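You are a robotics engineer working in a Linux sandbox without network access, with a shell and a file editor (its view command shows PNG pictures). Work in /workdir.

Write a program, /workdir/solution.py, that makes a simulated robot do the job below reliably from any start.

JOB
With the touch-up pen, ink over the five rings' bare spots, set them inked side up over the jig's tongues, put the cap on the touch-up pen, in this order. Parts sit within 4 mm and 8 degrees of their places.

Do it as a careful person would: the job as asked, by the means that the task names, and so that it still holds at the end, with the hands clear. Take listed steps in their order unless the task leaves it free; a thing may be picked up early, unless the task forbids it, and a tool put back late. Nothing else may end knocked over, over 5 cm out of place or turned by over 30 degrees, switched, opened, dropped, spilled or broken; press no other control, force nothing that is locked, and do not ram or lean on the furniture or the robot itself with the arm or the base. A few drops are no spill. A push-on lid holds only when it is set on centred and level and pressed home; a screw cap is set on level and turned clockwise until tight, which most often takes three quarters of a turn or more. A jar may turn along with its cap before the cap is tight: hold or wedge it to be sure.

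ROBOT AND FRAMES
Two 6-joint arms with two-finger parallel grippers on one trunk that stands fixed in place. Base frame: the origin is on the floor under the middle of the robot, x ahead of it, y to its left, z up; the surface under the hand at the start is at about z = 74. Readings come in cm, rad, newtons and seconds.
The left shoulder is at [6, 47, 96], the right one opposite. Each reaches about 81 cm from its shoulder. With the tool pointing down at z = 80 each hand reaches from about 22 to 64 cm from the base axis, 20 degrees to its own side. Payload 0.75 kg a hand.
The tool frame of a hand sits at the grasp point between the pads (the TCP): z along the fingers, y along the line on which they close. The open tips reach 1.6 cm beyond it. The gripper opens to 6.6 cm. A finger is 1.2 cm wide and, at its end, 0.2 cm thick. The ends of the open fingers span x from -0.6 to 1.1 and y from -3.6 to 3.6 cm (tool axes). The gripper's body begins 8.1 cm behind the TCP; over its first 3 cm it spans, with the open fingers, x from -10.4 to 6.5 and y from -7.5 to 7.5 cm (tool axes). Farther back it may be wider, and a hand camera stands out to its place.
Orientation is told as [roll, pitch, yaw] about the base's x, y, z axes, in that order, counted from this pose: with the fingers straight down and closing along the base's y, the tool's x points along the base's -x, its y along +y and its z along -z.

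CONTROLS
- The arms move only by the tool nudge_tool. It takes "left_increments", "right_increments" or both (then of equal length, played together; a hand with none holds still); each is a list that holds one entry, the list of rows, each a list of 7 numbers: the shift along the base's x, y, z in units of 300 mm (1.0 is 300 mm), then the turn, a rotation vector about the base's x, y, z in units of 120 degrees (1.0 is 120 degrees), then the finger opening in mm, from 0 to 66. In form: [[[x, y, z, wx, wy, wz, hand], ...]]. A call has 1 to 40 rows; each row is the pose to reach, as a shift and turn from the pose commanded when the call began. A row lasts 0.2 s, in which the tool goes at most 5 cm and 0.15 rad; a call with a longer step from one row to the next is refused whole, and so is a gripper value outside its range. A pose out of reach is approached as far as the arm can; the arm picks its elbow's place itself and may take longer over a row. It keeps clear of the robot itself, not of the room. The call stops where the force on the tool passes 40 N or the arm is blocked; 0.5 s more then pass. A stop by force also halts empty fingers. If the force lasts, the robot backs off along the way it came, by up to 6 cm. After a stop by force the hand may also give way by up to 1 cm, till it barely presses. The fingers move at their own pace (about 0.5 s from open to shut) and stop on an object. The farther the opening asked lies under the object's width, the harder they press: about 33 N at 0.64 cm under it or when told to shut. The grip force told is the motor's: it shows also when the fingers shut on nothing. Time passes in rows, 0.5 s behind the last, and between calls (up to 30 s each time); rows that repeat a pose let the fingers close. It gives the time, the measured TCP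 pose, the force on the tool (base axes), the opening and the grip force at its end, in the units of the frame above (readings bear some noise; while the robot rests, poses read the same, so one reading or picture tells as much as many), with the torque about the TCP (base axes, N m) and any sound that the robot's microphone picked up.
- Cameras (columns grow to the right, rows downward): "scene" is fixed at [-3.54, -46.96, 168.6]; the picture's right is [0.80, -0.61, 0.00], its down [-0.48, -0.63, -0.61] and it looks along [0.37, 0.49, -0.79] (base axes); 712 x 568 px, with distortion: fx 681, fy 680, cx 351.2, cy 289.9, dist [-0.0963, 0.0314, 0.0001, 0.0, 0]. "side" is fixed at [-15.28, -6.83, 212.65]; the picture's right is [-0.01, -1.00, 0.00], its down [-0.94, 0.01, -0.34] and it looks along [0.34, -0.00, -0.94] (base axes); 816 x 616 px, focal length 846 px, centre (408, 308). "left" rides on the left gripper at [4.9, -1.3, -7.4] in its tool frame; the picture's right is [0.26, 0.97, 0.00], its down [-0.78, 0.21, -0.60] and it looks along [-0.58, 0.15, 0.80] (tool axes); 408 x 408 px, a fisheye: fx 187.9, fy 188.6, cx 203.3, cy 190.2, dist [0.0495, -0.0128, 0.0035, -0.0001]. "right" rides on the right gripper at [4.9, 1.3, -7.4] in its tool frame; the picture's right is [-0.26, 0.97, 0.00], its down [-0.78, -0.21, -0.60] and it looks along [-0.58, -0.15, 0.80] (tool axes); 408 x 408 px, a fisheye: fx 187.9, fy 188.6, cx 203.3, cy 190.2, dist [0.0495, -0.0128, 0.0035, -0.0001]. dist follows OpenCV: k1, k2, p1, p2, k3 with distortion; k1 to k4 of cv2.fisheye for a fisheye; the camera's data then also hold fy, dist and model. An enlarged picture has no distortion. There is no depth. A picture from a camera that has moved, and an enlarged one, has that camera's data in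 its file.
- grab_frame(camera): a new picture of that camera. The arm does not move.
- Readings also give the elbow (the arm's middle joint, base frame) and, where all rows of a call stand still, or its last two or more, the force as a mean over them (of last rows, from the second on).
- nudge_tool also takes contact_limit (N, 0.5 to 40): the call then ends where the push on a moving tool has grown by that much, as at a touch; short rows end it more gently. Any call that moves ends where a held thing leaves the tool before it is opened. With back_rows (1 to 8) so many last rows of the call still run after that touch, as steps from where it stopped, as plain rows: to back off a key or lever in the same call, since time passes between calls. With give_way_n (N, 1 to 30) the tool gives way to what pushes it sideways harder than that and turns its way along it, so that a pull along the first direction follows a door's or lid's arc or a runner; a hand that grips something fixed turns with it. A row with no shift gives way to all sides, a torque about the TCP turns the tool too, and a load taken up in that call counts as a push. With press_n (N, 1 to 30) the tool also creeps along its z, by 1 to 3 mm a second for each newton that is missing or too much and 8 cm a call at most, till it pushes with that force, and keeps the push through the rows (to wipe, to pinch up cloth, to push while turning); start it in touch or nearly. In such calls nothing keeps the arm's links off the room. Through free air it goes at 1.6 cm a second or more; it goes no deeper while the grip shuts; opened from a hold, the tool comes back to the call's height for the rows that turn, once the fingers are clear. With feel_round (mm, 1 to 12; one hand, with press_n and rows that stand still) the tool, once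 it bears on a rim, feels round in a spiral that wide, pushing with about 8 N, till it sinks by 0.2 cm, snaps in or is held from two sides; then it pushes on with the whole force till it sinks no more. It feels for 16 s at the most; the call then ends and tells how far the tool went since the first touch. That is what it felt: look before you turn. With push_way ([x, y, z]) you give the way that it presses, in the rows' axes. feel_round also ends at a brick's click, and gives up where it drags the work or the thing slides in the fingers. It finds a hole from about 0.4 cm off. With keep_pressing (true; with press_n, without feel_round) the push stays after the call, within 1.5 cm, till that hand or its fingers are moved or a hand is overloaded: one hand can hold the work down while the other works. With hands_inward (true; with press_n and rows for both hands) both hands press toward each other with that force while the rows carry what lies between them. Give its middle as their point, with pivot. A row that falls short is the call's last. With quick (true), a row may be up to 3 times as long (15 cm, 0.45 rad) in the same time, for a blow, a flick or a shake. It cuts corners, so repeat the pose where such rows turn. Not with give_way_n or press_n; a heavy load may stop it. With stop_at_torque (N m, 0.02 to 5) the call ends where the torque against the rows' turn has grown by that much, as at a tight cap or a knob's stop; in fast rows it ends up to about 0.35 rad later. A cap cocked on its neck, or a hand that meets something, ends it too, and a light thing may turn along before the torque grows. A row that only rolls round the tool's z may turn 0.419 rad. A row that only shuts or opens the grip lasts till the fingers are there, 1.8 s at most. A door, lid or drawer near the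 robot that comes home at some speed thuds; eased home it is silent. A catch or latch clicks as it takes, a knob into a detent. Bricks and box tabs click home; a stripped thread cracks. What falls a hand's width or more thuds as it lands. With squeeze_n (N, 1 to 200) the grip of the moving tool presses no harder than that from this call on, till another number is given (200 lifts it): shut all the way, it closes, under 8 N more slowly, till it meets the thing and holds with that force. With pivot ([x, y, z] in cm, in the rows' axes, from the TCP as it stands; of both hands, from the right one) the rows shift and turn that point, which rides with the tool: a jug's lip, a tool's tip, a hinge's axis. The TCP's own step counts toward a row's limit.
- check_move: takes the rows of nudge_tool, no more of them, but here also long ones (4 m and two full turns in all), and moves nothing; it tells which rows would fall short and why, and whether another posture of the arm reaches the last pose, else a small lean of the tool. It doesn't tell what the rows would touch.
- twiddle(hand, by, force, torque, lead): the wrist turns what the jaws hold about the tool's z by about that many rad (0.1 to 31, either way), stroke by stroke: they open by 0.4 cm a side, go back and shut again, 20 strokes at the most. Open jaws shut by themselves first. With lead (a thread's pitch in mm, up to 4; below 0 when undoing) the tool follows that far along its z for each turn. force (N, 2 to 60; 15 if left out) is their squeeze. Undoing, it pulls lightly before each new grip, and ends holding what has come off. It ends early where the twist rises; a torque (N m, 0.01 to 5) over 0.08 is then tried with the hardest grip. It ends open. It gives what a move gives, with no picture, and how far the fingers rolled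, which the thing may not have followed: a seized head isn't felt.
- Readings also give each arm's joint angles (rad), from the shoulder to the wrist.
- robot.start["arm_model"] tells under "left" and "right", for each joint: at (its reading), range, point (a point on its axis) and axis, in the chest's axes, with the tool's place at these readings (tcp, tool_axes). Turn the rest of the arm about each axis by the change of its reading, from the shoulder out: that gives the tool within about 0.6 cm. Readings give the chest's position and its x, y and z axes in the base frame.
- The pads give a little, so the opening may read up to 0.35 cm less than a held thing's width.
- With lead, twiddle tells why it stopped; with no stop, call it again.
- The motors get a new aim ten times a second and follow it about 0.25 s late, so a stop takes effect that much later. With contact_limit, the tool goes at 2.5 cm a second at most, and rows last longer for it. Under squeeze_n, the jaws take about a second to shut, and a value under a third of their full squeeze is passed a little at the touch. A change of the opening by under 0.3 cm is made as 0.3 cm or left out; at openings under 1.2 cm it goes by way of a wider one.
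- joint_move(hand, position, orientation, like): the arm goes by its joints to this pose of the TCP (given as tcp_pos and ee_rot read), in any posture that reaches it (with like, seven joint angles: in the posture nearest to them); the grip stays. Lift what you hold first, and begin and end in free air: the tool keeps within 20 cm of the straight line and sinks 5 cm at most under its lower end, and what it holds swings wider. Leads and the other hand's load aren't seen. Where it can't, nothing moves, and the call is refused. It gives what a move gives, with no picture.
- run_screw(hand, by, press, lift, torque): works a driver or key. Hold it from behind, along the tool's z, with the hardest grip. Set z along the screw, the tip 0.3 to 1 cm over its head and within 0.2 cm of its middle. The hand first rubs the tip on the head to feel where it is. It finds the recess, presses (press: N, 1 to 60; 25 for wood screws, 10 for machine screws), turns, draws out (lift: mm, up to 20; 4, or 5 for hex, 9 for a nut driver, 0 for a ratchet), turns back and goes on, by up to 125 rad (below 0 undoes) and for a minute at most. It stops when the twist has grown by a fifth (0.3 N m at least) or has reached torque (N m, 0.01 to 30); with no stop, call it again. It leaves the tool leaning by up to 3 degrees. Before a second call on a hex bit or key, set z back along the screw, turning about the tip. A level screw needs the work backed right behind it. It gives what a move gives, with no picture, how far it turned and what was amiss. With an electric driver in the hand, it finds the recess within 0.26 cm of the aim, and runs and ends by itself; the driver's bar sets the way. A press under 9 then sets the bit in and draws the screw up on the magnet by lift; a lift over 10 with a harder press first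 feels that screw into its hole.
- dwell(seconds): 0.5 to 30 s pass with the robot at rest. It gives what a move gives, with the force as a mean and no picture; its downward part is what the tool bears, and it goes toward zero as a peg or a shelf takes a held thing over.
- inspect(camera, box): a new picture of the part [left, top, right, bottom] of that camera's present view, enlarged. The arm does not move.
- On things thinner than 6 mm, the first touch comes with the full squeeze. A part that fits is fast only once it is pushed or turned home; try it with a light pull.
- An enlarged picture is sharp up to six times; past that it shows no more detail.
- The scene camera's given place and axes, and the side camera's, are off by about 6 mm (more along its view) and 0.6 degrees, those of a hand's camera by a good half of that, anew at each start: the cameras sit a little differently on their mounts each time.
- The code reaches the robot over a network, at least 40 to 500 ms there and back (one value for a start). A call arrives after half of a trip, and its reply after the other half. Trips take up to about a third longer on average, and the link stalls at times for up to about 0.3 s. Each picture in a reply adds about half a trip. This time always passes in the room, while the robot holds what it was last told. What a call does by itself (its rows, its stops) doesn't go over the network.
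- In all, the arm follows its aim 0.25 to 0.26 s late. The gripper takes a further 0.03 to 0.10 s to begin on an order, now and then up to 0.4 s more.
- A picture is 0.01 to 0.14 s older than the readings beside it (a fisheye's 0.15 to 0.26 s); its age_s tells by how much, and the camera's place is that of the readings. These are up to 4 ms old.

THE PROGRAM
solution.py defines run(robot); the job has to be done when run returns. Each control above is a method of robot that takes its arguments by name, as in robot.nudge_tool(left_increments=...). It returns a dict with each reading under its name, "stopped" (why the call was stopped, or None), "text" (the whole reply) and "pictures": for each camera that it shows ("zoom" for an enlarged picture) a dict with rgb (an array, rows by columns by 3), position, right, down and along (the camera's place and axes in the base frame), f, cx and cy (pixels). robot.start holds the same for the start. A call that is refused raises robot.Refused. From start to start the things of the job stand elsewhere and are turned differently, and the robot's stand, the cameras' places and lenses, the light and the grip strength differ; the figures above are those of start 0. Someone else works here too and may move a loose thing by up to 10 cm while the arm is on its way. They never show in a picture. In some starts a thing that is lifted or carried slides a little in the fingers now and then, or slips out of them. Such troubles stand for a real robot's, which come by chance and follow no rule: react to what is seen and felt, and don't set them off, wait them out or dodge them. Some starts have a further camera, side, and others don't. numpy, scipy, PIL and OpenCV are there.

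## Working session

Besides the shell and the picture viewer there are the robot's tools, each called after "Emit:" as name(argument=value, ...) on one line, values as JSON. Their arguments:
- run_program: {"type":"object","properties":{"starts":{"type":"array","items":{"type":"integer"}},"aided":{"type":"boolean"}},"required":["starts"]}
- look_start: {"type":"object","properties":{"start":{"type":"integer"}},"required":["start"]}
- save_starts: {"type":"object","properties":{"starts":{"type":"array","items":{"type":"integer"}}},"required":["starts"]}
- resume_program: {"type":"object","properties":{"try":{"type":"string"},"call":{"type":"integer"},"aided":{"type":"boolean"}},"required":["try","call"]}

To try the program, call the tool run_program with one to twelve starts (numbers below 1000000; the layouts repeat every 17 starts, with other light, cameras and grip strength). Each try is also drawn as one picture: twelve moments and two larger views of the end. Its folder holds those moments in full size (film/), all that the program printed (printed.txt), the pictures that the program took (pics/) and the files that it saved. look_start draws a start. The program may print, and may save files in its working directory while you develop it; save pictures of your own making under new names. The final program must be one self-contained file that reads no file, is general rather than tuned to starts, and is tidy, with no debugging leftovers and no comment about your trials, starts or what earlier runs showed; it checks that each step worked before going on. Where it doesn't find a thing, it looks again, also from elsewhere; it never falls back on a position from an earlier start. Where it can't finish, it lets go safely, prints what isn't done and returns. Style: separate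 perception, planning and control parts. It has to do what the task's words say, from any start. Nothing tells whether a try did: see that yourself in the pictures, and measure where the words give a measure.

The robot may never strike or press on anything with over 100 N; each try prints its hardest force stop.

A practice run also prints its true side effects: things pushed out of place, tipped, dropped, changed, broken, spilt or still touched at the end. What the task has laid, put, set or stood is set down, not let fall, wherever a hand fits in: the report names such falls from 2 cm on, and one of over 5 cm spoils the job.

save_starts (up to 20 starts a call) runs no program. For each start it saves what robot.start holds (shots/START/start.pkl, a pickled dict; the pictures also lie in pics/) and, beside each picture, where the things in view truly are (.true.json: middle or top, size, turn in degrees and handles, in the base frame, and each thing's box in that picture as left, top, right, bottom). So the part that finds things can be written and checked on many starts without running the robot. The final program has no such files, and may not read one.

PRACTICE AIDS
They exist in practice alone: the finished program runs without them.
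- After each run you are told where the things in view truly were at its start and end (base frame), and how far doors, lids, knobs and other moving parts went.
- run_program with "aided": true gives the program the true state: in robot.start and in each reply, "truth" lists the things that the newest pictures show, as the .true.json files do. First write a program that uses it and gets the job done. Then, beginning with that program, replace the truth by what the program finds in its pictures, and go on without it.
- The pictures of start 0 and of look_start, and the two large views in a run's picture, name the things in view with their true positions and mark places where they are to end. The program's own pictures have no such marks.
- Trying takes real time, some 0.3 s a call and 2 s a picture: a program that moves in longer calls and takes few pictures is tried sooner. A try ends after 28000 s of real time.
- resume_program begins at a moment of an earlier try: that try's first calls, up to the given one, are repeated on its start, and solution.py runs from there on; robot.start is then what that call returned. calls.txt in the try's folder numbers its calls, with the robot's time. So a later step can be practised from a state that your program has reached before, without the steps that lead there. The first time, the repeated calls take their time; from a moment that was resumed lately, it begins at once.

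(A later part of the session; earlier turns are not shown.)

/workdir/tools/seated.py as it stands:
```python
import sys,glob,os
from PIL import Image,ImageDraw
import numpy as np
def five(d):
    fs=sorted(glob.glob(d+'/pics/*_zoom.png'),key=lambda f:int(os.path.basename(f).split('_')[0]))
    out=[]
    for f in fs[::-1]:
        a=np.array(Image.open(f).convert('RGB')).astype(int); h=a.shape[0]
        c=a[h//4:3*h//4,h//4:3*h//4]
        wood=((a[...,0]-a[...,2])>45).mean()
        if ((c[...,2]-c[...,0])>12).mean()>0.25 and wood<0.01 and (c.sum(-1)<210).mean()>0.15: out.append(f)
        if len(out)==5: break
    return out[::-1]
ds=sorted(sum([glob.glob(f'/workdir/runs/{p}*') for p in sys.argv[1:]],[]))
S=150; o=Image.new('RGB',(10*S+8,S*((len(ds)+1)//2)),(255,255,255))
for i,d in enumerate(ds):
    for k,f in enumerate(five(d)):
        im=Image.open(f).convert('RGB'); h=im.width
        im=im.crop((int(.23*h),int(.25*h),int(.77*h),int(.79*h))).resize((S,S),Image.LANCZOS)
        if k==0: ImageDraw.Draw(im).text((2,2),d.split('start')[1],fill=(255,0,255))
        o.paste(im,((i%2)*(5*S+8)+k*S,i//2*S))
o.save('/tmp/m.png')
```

View /tmp/m.png

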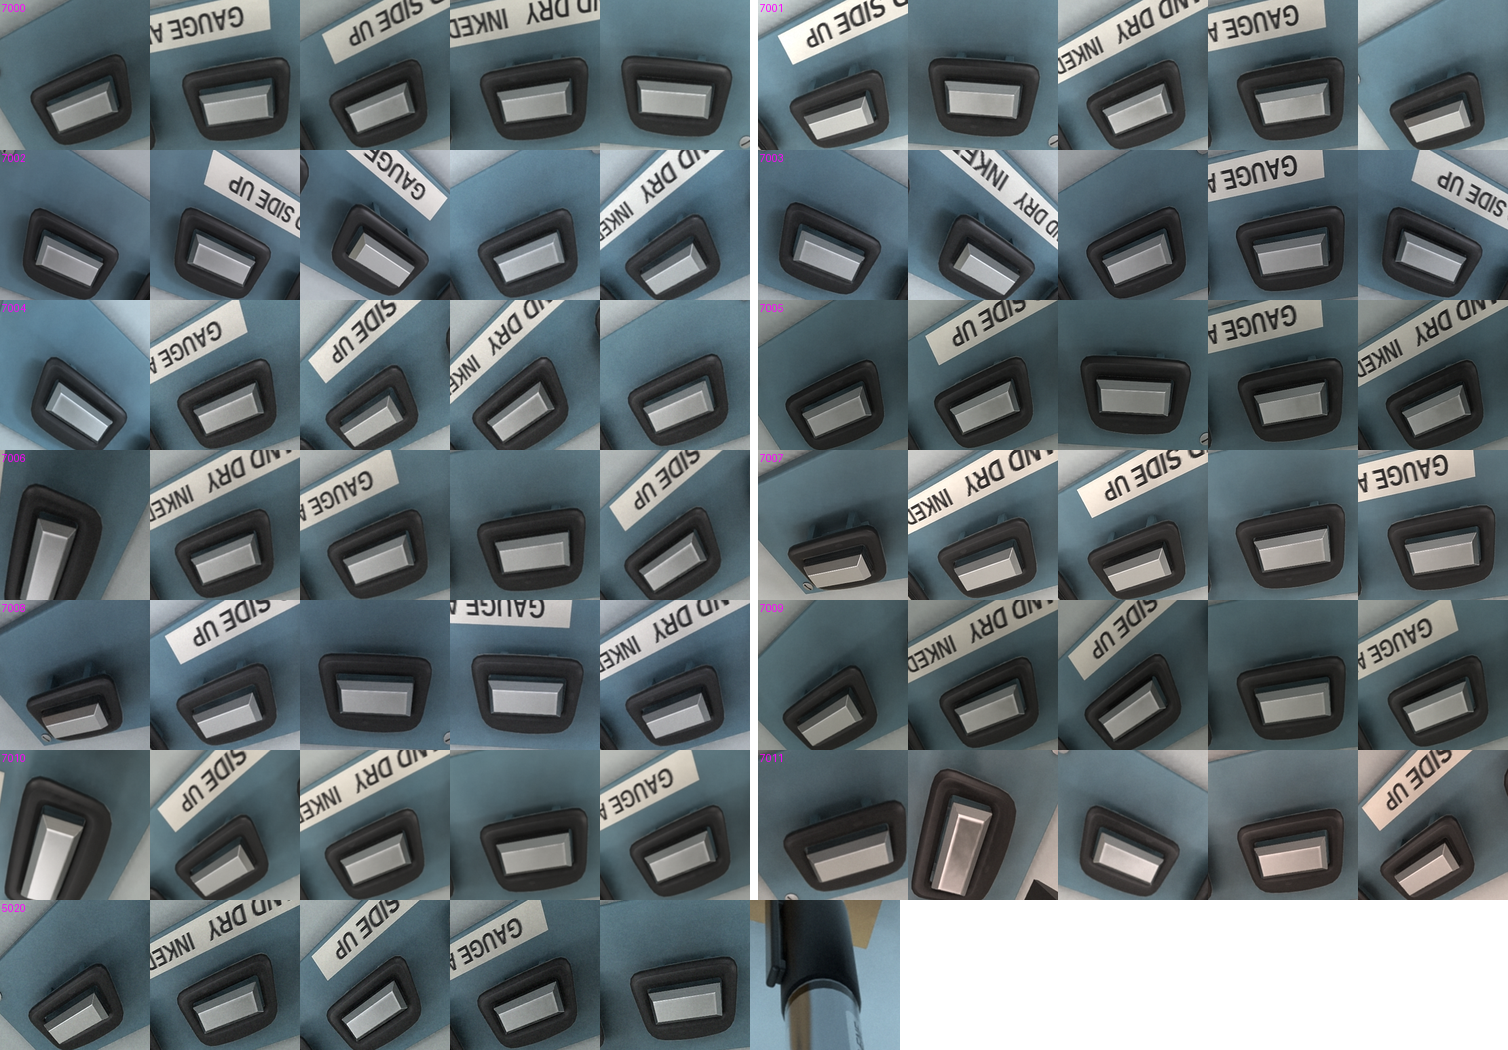

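Emit:
run_program(starts=[7012,7013,7014,7015,7016])

```text
start 7012: the program ran to its end; ended at 958 s after 795 calls; force stops 0; side effects: none; picture: runs/088_start7012/film.png
truly, at the start (base frame, cm): touch-up pen middle [25.8, -18.6, 81.7], turned -90.0 degrees; drying jig middle [43.4, 14.0, 75.5], turned -90.0 degrees; coated ring middle [30.7, 39.4, 74.2], turned -125.0 degrees; coated ring middle [28.7, 32.6, 74.2], turned -2.0 degrees; coated ring middle [27.8, 14.7, 74.2], turned -93.0 degrees; coated ring middle [43.7, -16.9, 74.2], turned -144.0 degrees; coated ring middle [25.8, 1.2, 74.2], turned -172.0 degrees; pen cap middle [26.0, -12.4, 76.5], turned -90.0 degrees; pen holder middle [26.0, -15.3, 77.3], turned -90.0 degrees; drying leaflet middle [64.7, 11.7, 87.3], turned -75.0 degrees
truly, at the end (base frame, cm): touch-up pen middle [25.7, -18.5, 82.6], turned -94.0 degrees; drying jig middle [43.4, 14.0, 75.5], turned -90.0 degrees; coated ring middle [43.6, 29.2, 76.0], turned -89.0 degrees; coated ring middle [43.6, 21.6, 76.0], turned -90.0 degrees; coated ring middle [43.7, 13.9, 76.0], turned -90.0 degrees; coated ring middle [43.6, 6.4, 76.0], turned -89.0 degrees; coated ring middle [43.6, -1.2, 76.0], turned -90.0 degrees; ring bundle middle [39.7, -54.0, 76.1], turned -75.0 degrees; tray left inner wall middle [37.6, -66.7, 74.1], turned to 0.0 degrees (shut 90.0, open 0.0); tray left wall top middle [37.6, -69.5, 74.1], turned to 0.0 degrees (shut 90.0, open 0.0); tray left front ear middle [28.5, -72.2, 74.1], turned to 0.0 degrees (shut 90.0, open 0.0); tray left outer wall middle [37.6, -72.3, 74.1], turned to 0.0 degrees (shut 90.0, open 0.0); tray left back ear middle [46.7, -72.2, 74.1],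 turned to 0.0 degrees (shut 90.0, open 0.0); pen cap middle [25.7, -18.5, 76.6], turned -90.0 degrees; pen holder middle [25.8, -15.4, 77.3], turned -93.0 degrees; casting holder middle [39.6, 84.5, 74.8], turned -90.0 degrees
truly, parts that move: tray left inner wall turns from 90 (shut) to 0 (open) degrees: 0 at the start, 0 to 0 on the way, 0 at the end; tray left wall top turns from 90 (shut) to 0 (open) degrees: 0 at the start, 0 to 0 on the way, 0 at the end; tray left front ear turns from 90 (shut) to 0 (open) degrees: 0 at the start, 0 to 0 on the way, 0 at the end; tray left outer wall turns from 90 (shut) to 0 (open) degrees: 0 at the start, 0 to 0 on the way, 0 at the end; tray left back ear turns from 90 (shut) to 0 (open) degrees: 0 at the start, 0 to 0 on the way, 0 at the end; tray front wall turns from 90 (shut) to 0 (open) degrees: 0 at the start, 0 to 0 on the way, 0 at the end
Done.

start 7013: the program ran to its end; ended at 1180 s after 869 calls; force stops 0; side effects: none; picture: runs/088_start7013/film.png
truly, at the start (base frame, cm): touch-up pen middle [51.4, -29.2, 81.7], turned -83.0 degrees; drying jig middle [58.4, 4.0, 75.5], turned -90.0 degrees; coated ring middle [50.3, 31.6, 74.2], turned 134.0 degrees; coated ring middle [35.1, -8.3, 74.2], turned 23.0 degrees; coated ring middle [47.7, 16.5, 74.2], turned -54.0 degrees; coated ring middle [38.6, -18.7, 74.2], turned 105.0 degrees; coated ring middle [45.1, -9.3, 74.2], turned 59.0 degrees; pen cap middle [50.8, -23.1, 76.5], turned -83.0 degrees; pen holder middle [51.1, -25.9, 77.3], turned -83.0 degrees
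truly, at the end (base frame, cm): touch-up pen middle [51.3, -29.2, 82.6], turned -82.0 degrees; drying jig middle [58.4, 4.0, 75.5], turned -90.0 degrees; coated ring middle [58.7, 19.2, 76.0], turned -90.0 degrees; coated ring middle [58.7, 11.5, 76.0], turned -90.0 degrees; coated ring middle [58.7, 3.9, 76.0], turned -90.0 degrees; coated ring middle [58.6, -3.6, 76.0], turned -90.0 degrees; coated ring middle [58.6, -11.2, 76.0], turned -90.0 degrees; ring bundle middle [54.6, -64.0, 76.1], turned -75.0 degrees; raw rectangle ring middle [48.2, 74.5, 76.5], turned -90.0 degrees; pen cap middle [51.2, -29.2, 76.6], turned -88.0 degrees; pen holder middle [51.0, -26.1, 77.3], turned -86.0 degrees; raw d-ring middle [52.5, 74.5, 76.6], turned -90.0 degrees
truly, parts that move: tray left front ear turns from 90 (shut) to 0 (open) degrees: 0 at the start, 0 to 0 on the way, 0 at the end
Done.

start 7014: the program ran to its end; ended at 1073 s after 802 calls; force stops 0; side effects: none; picture: runs/088_start7014/film.png
truly, at the start (base frame, cm): touch-up pen middle [42.2, -25.1, 81.7], turned -81.0 degrees; drying jig middle [48.4, 14.0, 75.5], turned -90.0 degrees; coated ring middle [34.1, 3.7, 74.2], turned 169.0 degrees; coated ring middle [38.0, 38.8, 74.2], turned 90.0 degrees; coated ring middle [30.3, -9.1, 74.2], turned 121.0 degrees; coated ring middle [39.6, -5.5, 74.2], turned 42.0 degrees; coated ring middle [29.7, 21.6, 74.2], turned 126.0 degrees; pen cap middle [41.3, -19.0, 76.5], turned -81.0 degrees; pen holder middle [41.8, -21.9, 77.3], turned -81.0 degrees
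truly, at the end (base frame, cm): touch-up pen middle [42.3, -25.1, 82.6], turned -76.0 degrees; drying jig middle [48.4, 14.0, 75.5], turned -90.0 degrees; coated ring middle [48.7, 29.2, 76.0], turned -90.0 degrees; coated ring middle [48.6, 21.6, 76.0], turned -90.0 degrees; coated ring middle [48.7, 13.9, 76.0], turned -90.0 degrees; coated ring middle [48.6, 6.4, 76.0], turned -90.0 degrees; coated ring middle [48.7, -1.3, 76.0], turned -90.0 degrees; ring bundle middle [44.6, -54.0, 76.1], turned -75.0 degrees; tray left inner wall middle [42.6, -66.7, 74.1], turned to 0.0 degrees (shut 90.0, open 0.0); tray left front ear middle [33.5, -72.2, 74.1], turned to 0.0 degrees (shut 90.0, open 0.0); tray left wall top middle [42.6, -69.5, 74.1], turned to 0.0 degrees (shut 90.0, open 0.0); tray left outer wall middle [42.6, -72.3, 74.1], turned to 0.0 degrees (shut 90.0, open 0.0); pen cap middle [42.3, -25.1, 76.7], turned -80.0 degrees; pen holder middle [41.8, -22.0, 77.3], turned -81.0 degrees; tray left back ear middle [51.6, -72.2, 74.1], turned to 0.0 degrees (shut 90.0, open 0.0)
truly, parts that move: tray left inner wall turns from 90 (shut) to 0 (open) degrees: 0 at the start, 0 to 0 on the way, 0 at the end; tray left front ear turns from 90 (shut) to 0 (open) degrees: 0 at the start, 0 to 0 on the way, 0 at the end; tray left wall top turns from 90 (shut) to 0 (open) degrees: 0 at the start, 0 to 0 on the way, 0 at the end; tray left outer wall turns from 90 (shut) to 0 (open) degrees: 0 at the start, 0 to 0 on the way, 0 at the end; tray left back ear turns from 90 (shut) to 0 (open) degrees: 0 at the start, 0 to 0 on the way, 0 at the end; tray front wall turns from 90 (shut) to 0 (open) degrees: 0 at the start, 0 to 0 on the way, 0 at the end
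Trying again: a ring is not where it was.
Done.

start 7015: the program ran to its end; ended at 1132 s after 832 calls; force stops 0; side effects: none; picture: runs/088_start7015/film.png
truly, at the start (base frame, cm): touch-up pen middle [37.8, -6.3, 81.7], turned -60.0 degrees; drying jig middle [43.4, 24.0, 75.5], turned -90.0 degrees; coated ring middle [29.3, 30.8, 74.2], turned 21.0 degrees; coated ring middle [32.2, 44.4, 74.2], turned 129.0 degrees; coated ring middle [23.0, 13.7, 74.2], turned 171.0 degrees; coated ring middle [31.0, 15.4, 74.2], turned -158.0 degrees; coated ring middle [48.4, -16.0, 74.2], turned -161.0 degrees; pen holder middle [36.2, -3.4, 77.3], turned -60.0 degrees; pen cap middle [34.8, -0.9, 76.5], turned -60.0 degrees; drying leaflet middle [67.5, 22.9, 87.3], turned -84.0 degrees; lot basket middle [69.6, -18.0, 77.5], turned -86.0 degrees
truly, at the end (base frame, cm): touch-up pen middle [37.8, -6.1, 82.6], turned -55.0 degrees; drying jig middle [43.4, 24.0, 75.5], turned -90.0 degrees; coated ring middle [43.6, 39.2, 76.0], turned -90.0 degrees; coated ring middle [43.6, 31.6, 76.0], turned -89.0 degrees; coated ring middle [43.6, 24.0, 76.0], turned -89.0 degrees; coated ring middle [43.6, 16.4, 76.0], turned -90.0 degrees; coated ring middle [43.6, 8.8, 76.0], turned -90.0 degrees; ring bundle middle [39.7, -44.0, 76.1], turned -75.0 degrees; tray left inner wall middle [37.6, -56.7, 74.1], turned to 0.0 degrees (shut 90.0, open 0.0); tray left front ear middle [28.5, -62.2, 74.1], turned to 0.0 degrees (shut 90.0, open 0.0); tray left wall top middle [37.6, -59.5, 74.1], turned to 0.0 degrees (shut 90.0, open 0.0); tray left outer wall middle [37.6, -62.3, 74.1], turned to 0.0 degrees (shut 90.0, open 0.0); tray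 left back ear middle [46.7, -62.2, 74.1], turned to 0.0 degrees (shut 90.0, open 0.0); tray front wall middle [28.4, -75.0, 74.1], turned to 0.0 degrees (shut 90.0, open 0.0); tray middle [37.6, -75.0, 74.1], turned -90.0 degrees; tray back wall middle [46.8, -75.0, 74.1], turned to -0.0 degrees (shut 90.0, open 0.0)
truly, parts that move: tray left inner wall turns from 90 (shut) to 0 (open) degrees: 0 at the start, 0 to 0 on the way, 0 at the end; tray left front ear turns from 90 (shut) to 0 (open) degrees: 0 at the start, 0 to 0 on the way, 0 at the end; tray left wall top turns from 90 (shut) to 0 (open) degrees: 0 at the start, 0 to 0 on the way, 0 at the end; tray left outer wall turns from 90 (shut) to 0 (open) degrees: 0 at the start, 0 to 0 on the way, 0 at the end; tray left back ear turns from 90 (shut) to 0 (open) degrees: 0 at the start, 0 to 0 on the way, 0 at the end; tray front wall turns from 90 (shut) to 0 (open) degrees: 0 at the start, 0 to 0 on the way, 0 at the end; tray back wall turns from 90 (shut) to 0 (open) degrees: -0 at the start, -0 to -0 on the way, -0 at the end
Done.

start 7016: the program ran to its end; ended at 1159 s after 984 calls; force stops 0; side effects: none; picture: runs/088_start7016/film.png
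truly, at the start (base frame, cm): touch-up pen middle [32.3, -20.3, 81.7], turned -63.0 degrees; drying jig middle [48.4, 14.0, 75.5], turned -90.0 degrees; coated ring middle [34.5, 24.2, 74.2], turned -153.0 degrees; coated ring middle [38.9, 5.2, 74.2], turned 80.0 degrees; coated ring middle [25.0, 19.1, 74.2], turned 94.0 degrees; coated ring middle [31.2, 2.7, 74.2], turned -28.0 degrees; coated ring middle [56.7, -11.4, 74.2], turned -53.0 degrees; pen holder middle [30.9, -17.3, 77.3], turned -63.0 degrees; pen cap middle [29.6, -14.7, 76.5], turned -63.0 degrees; drying leaflet middle [71.0, 22.3, 87.3], turned -78.0 degrees; ring bundle middle [44.7, -54.0, 76.1], turned -75.0 degrees
truly, at the end (base frame, cm): touch-up pen middle [32.4, -20.1, 82.6], turned -47.0 degrees; drying jig middle [48.4, 14.0, 75.5], turned -90.0 degrees; coated ring middle [48.7, 29.3, 76.0], turned -90.0 degrees; coated ring middle [48.7, 21.7, 76.0], turned -90.0 degrees; coated ring middle [48.7, 14.0, 76.0], turned -90.0 degrees; coated ring middle [48.6, 6.4, 76.0], turned -90.0 degrees; coated ring middle [48.6, -1.3, 76.0], turned -89.0 degrees; ring bundle middle [44.7, -54.0, 76.1], turned -75.0 degrees; tray left inner wall middle [42.6, -66.7, 74.1], turned to 0.0 degrees (shut 90.0, open 0.0); tray left front ear middle [33.5, -72.2, 74.1], turned to 0.0 degrees (shut 90.0, open 0.0); tray left wall top middle [42.6, -69.5, 74.1], turned to 0.0 degrees (shut 90.0, open 0.0); tray left outer wall middle [42.6, -72.3, 74.1], turned to 0.0 degrees (shut 90.0, open 0.0); pen cap middle [32.4, -20.1, 76.6], turned -65.0 degrees; tray left back ear middle [51.7, -72.2, 74.1], turned to 0.0 degrees (shut 90.0, open 0.0); raw slider middle [33.9, 84.5, 76.5], turned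 -90.0 degrees; pen holder middle [31.0, -17.4, 77.3], turned -63.0 degrees
truly, parts that move: tray left inner wall turns from 90 (shut) to 0 (open) degrees: 0 at the start, 0 to 0 on the way, 0 at the end; tray left front ear turns from 90 (shut) to 0 (open) degrees: 0 at the start, 0 to 0 on the way, 0 at the end; tray left wall top turns from 90 (shut) to 0 (open) degrees: 0 at the start, 0 to 0 on the way, 0 at the end; tray left outer wall turns from 90 (shut) to 0 (open) degrees: 0 at the start, 0 to 0 on the way, 0 at the end; tray left back ear turns from 90 (shut) to 0 (open) degrees: 0 at the start, 0 to 0 on the way, 0 at the end; tray front wall turns from 90 (shut) to 0 (open) degrees: 0 at the start, 0 to 0 on the way, 0 at the end
Trying again: the left arm was stopped: stopped in row 7 (left hand): the held thing left the tool; the commanded pose is now the measured one.
Trying again: the pen did not go into its hole.
Done.
```

```bash
cd /workdir && python tools/seated.py 088 && for r in 087_start7003 087_start7008 088_start7016; do tail -1 runs/$r/calls.txt; done; cat > solution.py <<'EOF'
def run(robot):
    seen = {}
    for cam in ("scene", "left", "right"):
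        for t in robot.grab_frame(camera=cam).get("truth", []):
            if t["name"] == "coated ring":
                seen[round(t["centre"][1])] = (t.get("tilt"), round(t["centre"][2], 1))
    print("ring y -> (tilt, z):", seen)
EOF
```

```text
953 1257.2 s nudge_tool
1000 1428.5 s nudge_tool
984 1158.5 s nudge_tool
```

View /tmp/m.png

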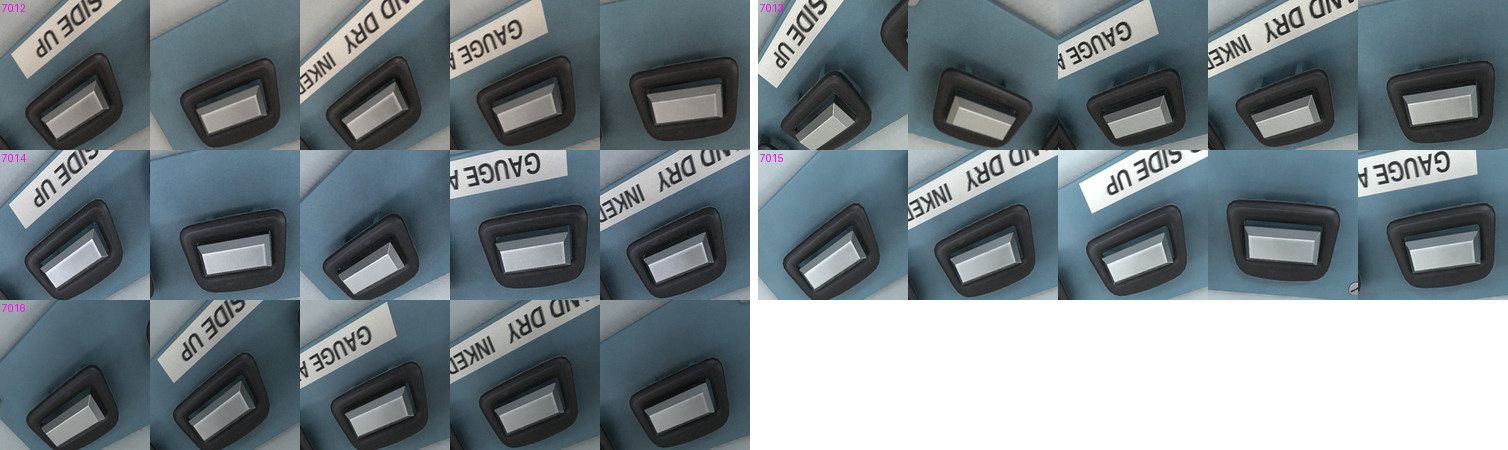

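Emit:
resume_program(try="087_start7003", call=953, aided=true)

```text
start 7003: the program ran to its end; ended at 1258 s after 3 calls; force stops 0; side effects: none; picture: runs/089_start7003/film.png
truly, at the start (base frame, cm): touch-up pen middle [48.2, -31.7, 81.7], turned -67.0 degrees; drying jig middle [53.3, -1.0, 75.5], turned -90.0 degrees; coated ring middle [45.9, 29.0, 74.2], turned -78.0 degrees; coated ring middle [33.0, -15.5, 74.2], turned 16.0 degrees; coated ring middle [38.0, -3.4, 74.2], turned 112.0 degrees; coated ring middle [40.7, 13.3, 74.2], turned 111.0 degrees; coated ring middle [37.2, -36.7, 74.2], turned -99.0 degrees; pen holder middle [47.0, -28.7, 77.3], turned -67.0 degrees; pen cap middle [45.9, -26.0, 76.5], turned -67.0 degrees; ring bundle middle [49.6, -69.0, 76.1], turned -75.0 degrees
truly, at the end (base frame, cm): touch-up pen middle [48.3, -31.3, 82.6], turned -73.0 degrees; drying jig middle [53.3, -1.0, 75.5], turned -90.0 degrees; coated ring middle [53.6, 14.2, 76.0], turned -90.0 degrees; coated ring middle [53.6, 6.6, 76.0], turned -89.0 degrees; coated ring middle [53.7, -1.0, 76.0], turned -90.0 degrees; coated ring middle [53.7, -8.6, 76.0], turned -90.0 degrees; coated ring middle [53.6, -16.3, 76.0], turned -90.0 degrees; raw rectangle ring middle [43.2, 69.5, 76.5], turned -90.0 degrees; raw d-ring middle [47.5, 69.5, 76.6], turned -90.0 degrees; ring bundle middle [49.6, -69.0, 76.1], turned -75.0 degrees; pen cap middle [48.3, -31.3, 76.6], turned -64.0 degrees; casting holder middle [49.6, 69.5, 74.8], turned -90.0 degrees; raw rectangle ring middle [51.8, 69.5, 76.5], turned -90.0 degrees; pen holder middle [46.9, -28.5, 77.3], turned -65.0 degrees; raw slider middle [56.1, 69.5, 76.5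], turned -90.0 degrees
ring y -> (tilt, z): {14: (0, 76.0), 7: (0, 76.0), -1: (0, 76.0), -9: (0, 76.0), -16: (0, 76.0)}
```

Emit:
resume_program(try="087_start7008", call=1000, aided=true)

```text
start 7008: the program ran to its end; ended at 1430 s after 3 calls; force stops 0; side effects: none; picture: runs/090_start7008/film.png
truly, at the start (base frame, cm): touch-up pen middle [47.7, -18.0, 81.7], turned -88.0 degrees; drying jig middle [58.4, 9.0, 75.5], turned -90.0 degrees; coated ring middle [39.8, 23.6, 74.2], turned -165.0 degrees; coated ring middle [43.2, 32.1, 74.2], turned -41.0 degrees; coated ring middle [62.2, -17.6, 74.2], turned 123.0 degrees; coated ring middle [48.5, 21.0, 74.2], turned 46.0 degrees; coated ring middle [37.6, -26.3, 74.2], turned -109.0 degrees; pen holder middle [47.7, -14.7, 77.3], turned -88.0 degrees; pen cap middle [47.6, -11.8, 76.5], turned -88.0 degrees
truly, at the end (base frame, cm): touch-up pen middle [47.6, -18.0, 82.6], turned -96.0 degrees; drying jig middle [58.4, 9.0, 75.5], turned -90.0 degrees; coated ring middle [58.6, 24.2, 76.0], turned -90.0 degrees; coated ring middle [58.6, 16.6, 76.0], turned -90.0 degrees; coated ring middle [58.6, 8.9, 76.0], turned -91.0 degrees; coated ring middle [58.6, 1.4, 76.0], turned -90.0 degrees; coated ring middle [58.6, -6.2, 76.0], turned -90.0 degrees; ring bundle middle [54.6, -59.0, 76.1], turned -75.0 degrees; tray left inner wall middle [52.6, -71.7, 74.1], turned to 0.0 degrees (shut 90.0, open 0.0)
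truly, parts that move: tray left front ear turns from 90 (shut) to 0 (open) degrees: 0 at the start, 0 to 0 on the way, 0 at the end; tray left inner wall turns from 90 (shut) to 0 (open) degrees: 0 at the start, 0 to 0 on the way, 0 at the end; tray left wall top turns from 90 (shut) to 0 (open) degrees: 0 at the start, 0 to 0 on the way, 0 at the end
ring y -> (tilt, z): {24: (0, 76.0), 17: (0, 76.0), 9: (0, 76.0), 1: (0, 76.0), -6: (0, 76.0)}
```

Emit:
resume_program(try="088_start7016", call=984, aided=true)

```text
start 7016: the program ran to its end; ended at 1159 s after 3 calls; force stops 0; side effects: none; picture: runs/091_start7016/film.png
truly, at the start (base frame, cm): touch-up pen middle [32.3, -20.3, 81.7], turned -63.0 degrees; drying jig middle [48.4, 14.0, 75.5], turned -90.0 degrees; coated ring middle [34.5, 24.2, 74.2], turned -153.0 degrees; coated ring middle [38.9, 5.2, 74.2], turned 80.0 degrees; coated ring middle [25.0, 19.1, 74.2], turned 94.0 degrees; coated ring middle [31.2, 2.7, 74.2], turned -28.0 degrees; coated ring middle [56.7, -11.4, 74.2], turned -53.0 degrees; pen holder middle [30.9, -17.3, 77.3], turned -63.0 degrees; pen cap middle [29.6, -14.7, 76.5], turned -63.0 degrees; drying leaflet middle [71.0, 22.3, 87.3], turned -78.0 degrees; ring bundle middle [44.7, -54.0, 76.1], turned -75.0 degrees
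truly, at the end (base frame, cm): touch-up pen middle [32.4, -20.1, 82.6], turned -47.0 degrees; drying jig middle [48.4, 14.0, 75.5], turned -90.0 degrees; coated ring middle [48.7, 29.3, 76.0], turned -90.0 degrees; coated ring middle [48.7, 21.7, 76.0], turned -90.0 degrees; coated ring middle [48.7, 14.0, 76.0], turned -90.0 degrees; coated ring middle [48.6, 6.4, 76.0], turned -90.0 degrees; coated ring middle [48.6, -1.3, 76.0], turned -89.0 degrees; ring bundle middle [44.7, -54.0, 76.1], turned -75.0 degrees; tray left inner wall middle [42.6, -66.7, 74.1], turned to 0.0 degrees (shut 90.0, open 0.0); tray left front ear middle [33.5, -72.2, 74.1], turned to 0.0 degrees (shut 90.0, open 0.0); tray left wall top middle [42.6, -69.5, 74.1], turned to 0.0 degrees (shut 90.0, open 0.0); tray left outer wall middle [42.6, -72.3, 74.1], turned to 0.0 degrees (shut 90.0, open 0.0); pen cap middle [32.4, -20.1, 76.6], turned -65.0 degrees; tray left back ear middle [51.7, -72.2, 74.1], turned to 0.0 degrees (shut 90.0, open 0.0); raw slider middle [33.9, 84.5, 76.5], turned -90.0 degrees; pen holder middle [31.0, -17.4, 77.3], turned -63.0 degrees
truly, parts that move: tray left inner wall turns from 90 (shut) to 0 (open) degrees: 0 at the start, 0 to 0 on the way, 0 at the end; tray left front ear turns from 90 (shut) to 0 (open) degrees: 0 at the start, 0 to 0 on the way, 0 at the end; tray left wall top turns from 90 (shut) to 0 (open) degrees: 0 at the start, 0 to 0 on the way, 0 at the end; tray left outer wall turns from 90 (shut) to 0 (open) degrees: 0 at the start, 0 to 0 on the way, 0 at the end; tray left back ear turns from 90 (shut) to 0 (open) degrees: 0 at the start, 0 to 0 on the way, 0 at the end; tray front wall turns from 90 (shut) to 0 (open) degrees: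 0 at the start, 0 to 0 on the way, 0 at the end
ring y -> (tilt, z): {29: (0, 76.0), 22: (0, 76.0), 14: (0, 76.0), 6: (0, 76.0), -1: (0, 76.0)}
```

```bash
cd /workdir && cp /tmp/final_087.py solution.py && cmp solution.py runs/088_start7016/solution.py && echo identical && grep -n "^import\|^from" solution.py && grep -nE "#" solution.py | grep -iE "start |trial|run |debug|DEV"
```

```text
identical
6:import contextlib
7:import copy
8:import itertools
9:from dataclasses import dataclass, field
11:import cv2
12:import numpy as np
13:from scipy.ndimage import gaussian_filter, gaussian_filter1d, map_coordinates
14:from scipy.optimize import least_squares, linear_sum_assignment
15:from scipy.spatial.transform import Rotation
```

Emit:
run_program(starts=[8021])

```text
start 8021: the program ran to its end; ended at 1239 s after 947 calls; force stops 0; side effects: none; picture: runs/092_start8021/film.png
truly, at the start (base frame, cm): touch-up pen middle [38.0, -17.9, 81.7], turned -108.0 degrees; drying jig middle [53.4, 14.0, 75.5], turned -90.0 degrees; coated ring middle [34.5, 7.0, 74.2], turned 133.0 degrees; coated ring middle [44.3, 48.8, 74.2], turned -6.0 degrees; coated ring middle [44.3, 13.6, 74.2], turned 138.0 degrees; coated ring middle [41.8, -1.2, 74.2], turned 14.0 degrees; coated ring middle [41.3, -28.3, 74.2], turned -47.0 degrees; pen holder middle [39.1, -14.8, 77.3], turned -108.0 degrees; pen cap middle [40.1, -12.1, 76.5], turned -108.0 degrees
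truly, at the end (base frame, cm): touch-up pen middle [38.1, -17.8, 82.6], turned -106.0 degrees; drying jig middle [53.4, 14.0, 75.5], turned -90.0 degrees; coated ring middle [53.7, 29.2, 76.0], turned -90.0 degrees; coated ring middle [53.7, 21.6, 76.0], turned -90.0 degrees; coated ring middle [53.6, 14.0, 76.0], turned -90.0 degrees; coated ring middle [53.6, 6.4, 76.0], turned -89.0 degrees; coated ring middle [53.7, -1.2, 76.0], turned -91.0 degrees; ring bundle middle [49.7, -54.0, 76.1], turned -75.0 degrees; tray left front ear middle [38.5, -72.2, 74.1], turned to 0.0 degrees (shut 90.0, open 0.0); tray left inner wall middle [47.6, -66.7, 74.1], turned to 0.0 degrees (shut 90.0, open 0.0); tray left wall top middle [47.6, -69.5, 74.1], turned to 0.0 degrees (shut 90.0, open 0.0); tray left outer wall middle [47.6, -72.3, 74.1], turned to 0.0 degrees (shut 90.0, open 0.0)
truly, parts that move: tray left front ear turns from 90 (shut) to 0 (open) degrees: 0 at the start, 0 to 0 on the way, 0 at the end; tray left inner wall turns from 90 (shut) to 0 (open) degrees: 0 at the start, 0 to 0 on the way, 0 at the end; tray left wall top turns from 90 (shut) to 0 (open) degrees: 0 at the start, 0 to 0 on the way, 0 at the end; tray left outer wall turns from 90 (shut) to 0 (open) degrees: 0 at the start, 0 to 0 on the way, 0 at the end; tray left back ear turns from 90 (shut) to 0 (open) degrees: 0 at the start, 0 to 0 on the way, 0 at the end
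Trying again: a ring is not where it was.
Trying again: the pen did not go into its hole.
Done.
```

```bash
cd /workdir && python tools/seated.py 092 && cmp solution.py /tmp/final_087.py && echo final && cat runs/087_*/printed.txt runs/088_*/printed.txt runs/092_*/printed.txt | cut -c1-60 | sort | uniq -c
```

```text
final
     18 Done.
      3 Trying again: a ring did not go down over its tongue.
      1 Trying again: a ring does not rest on its seat.
      8 Trying again: a ring is not where it was.
      1 Trying again: the left arm was stopped: stopped in row 4 (le
      1 Trying again: the left arm was stopped: stopped in row 5 (le
      1 Trying again: the left arm was stopped: stopped in row 7 (le
      4 Trying again: the pen did not go into its hole.
      1 Trying again: the pen does not reach a ring.
      1 Trying again: the ring is not seen in the fingers.
```

View /tmp/m.png

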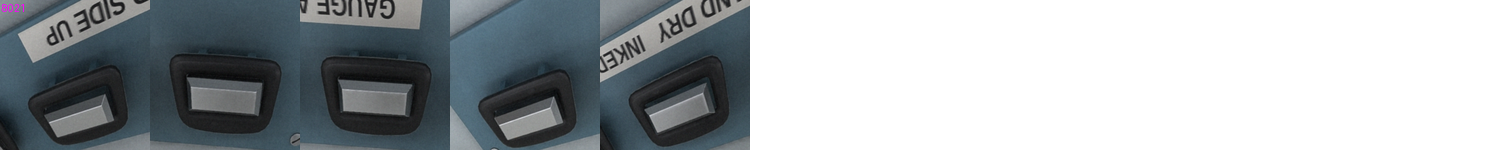

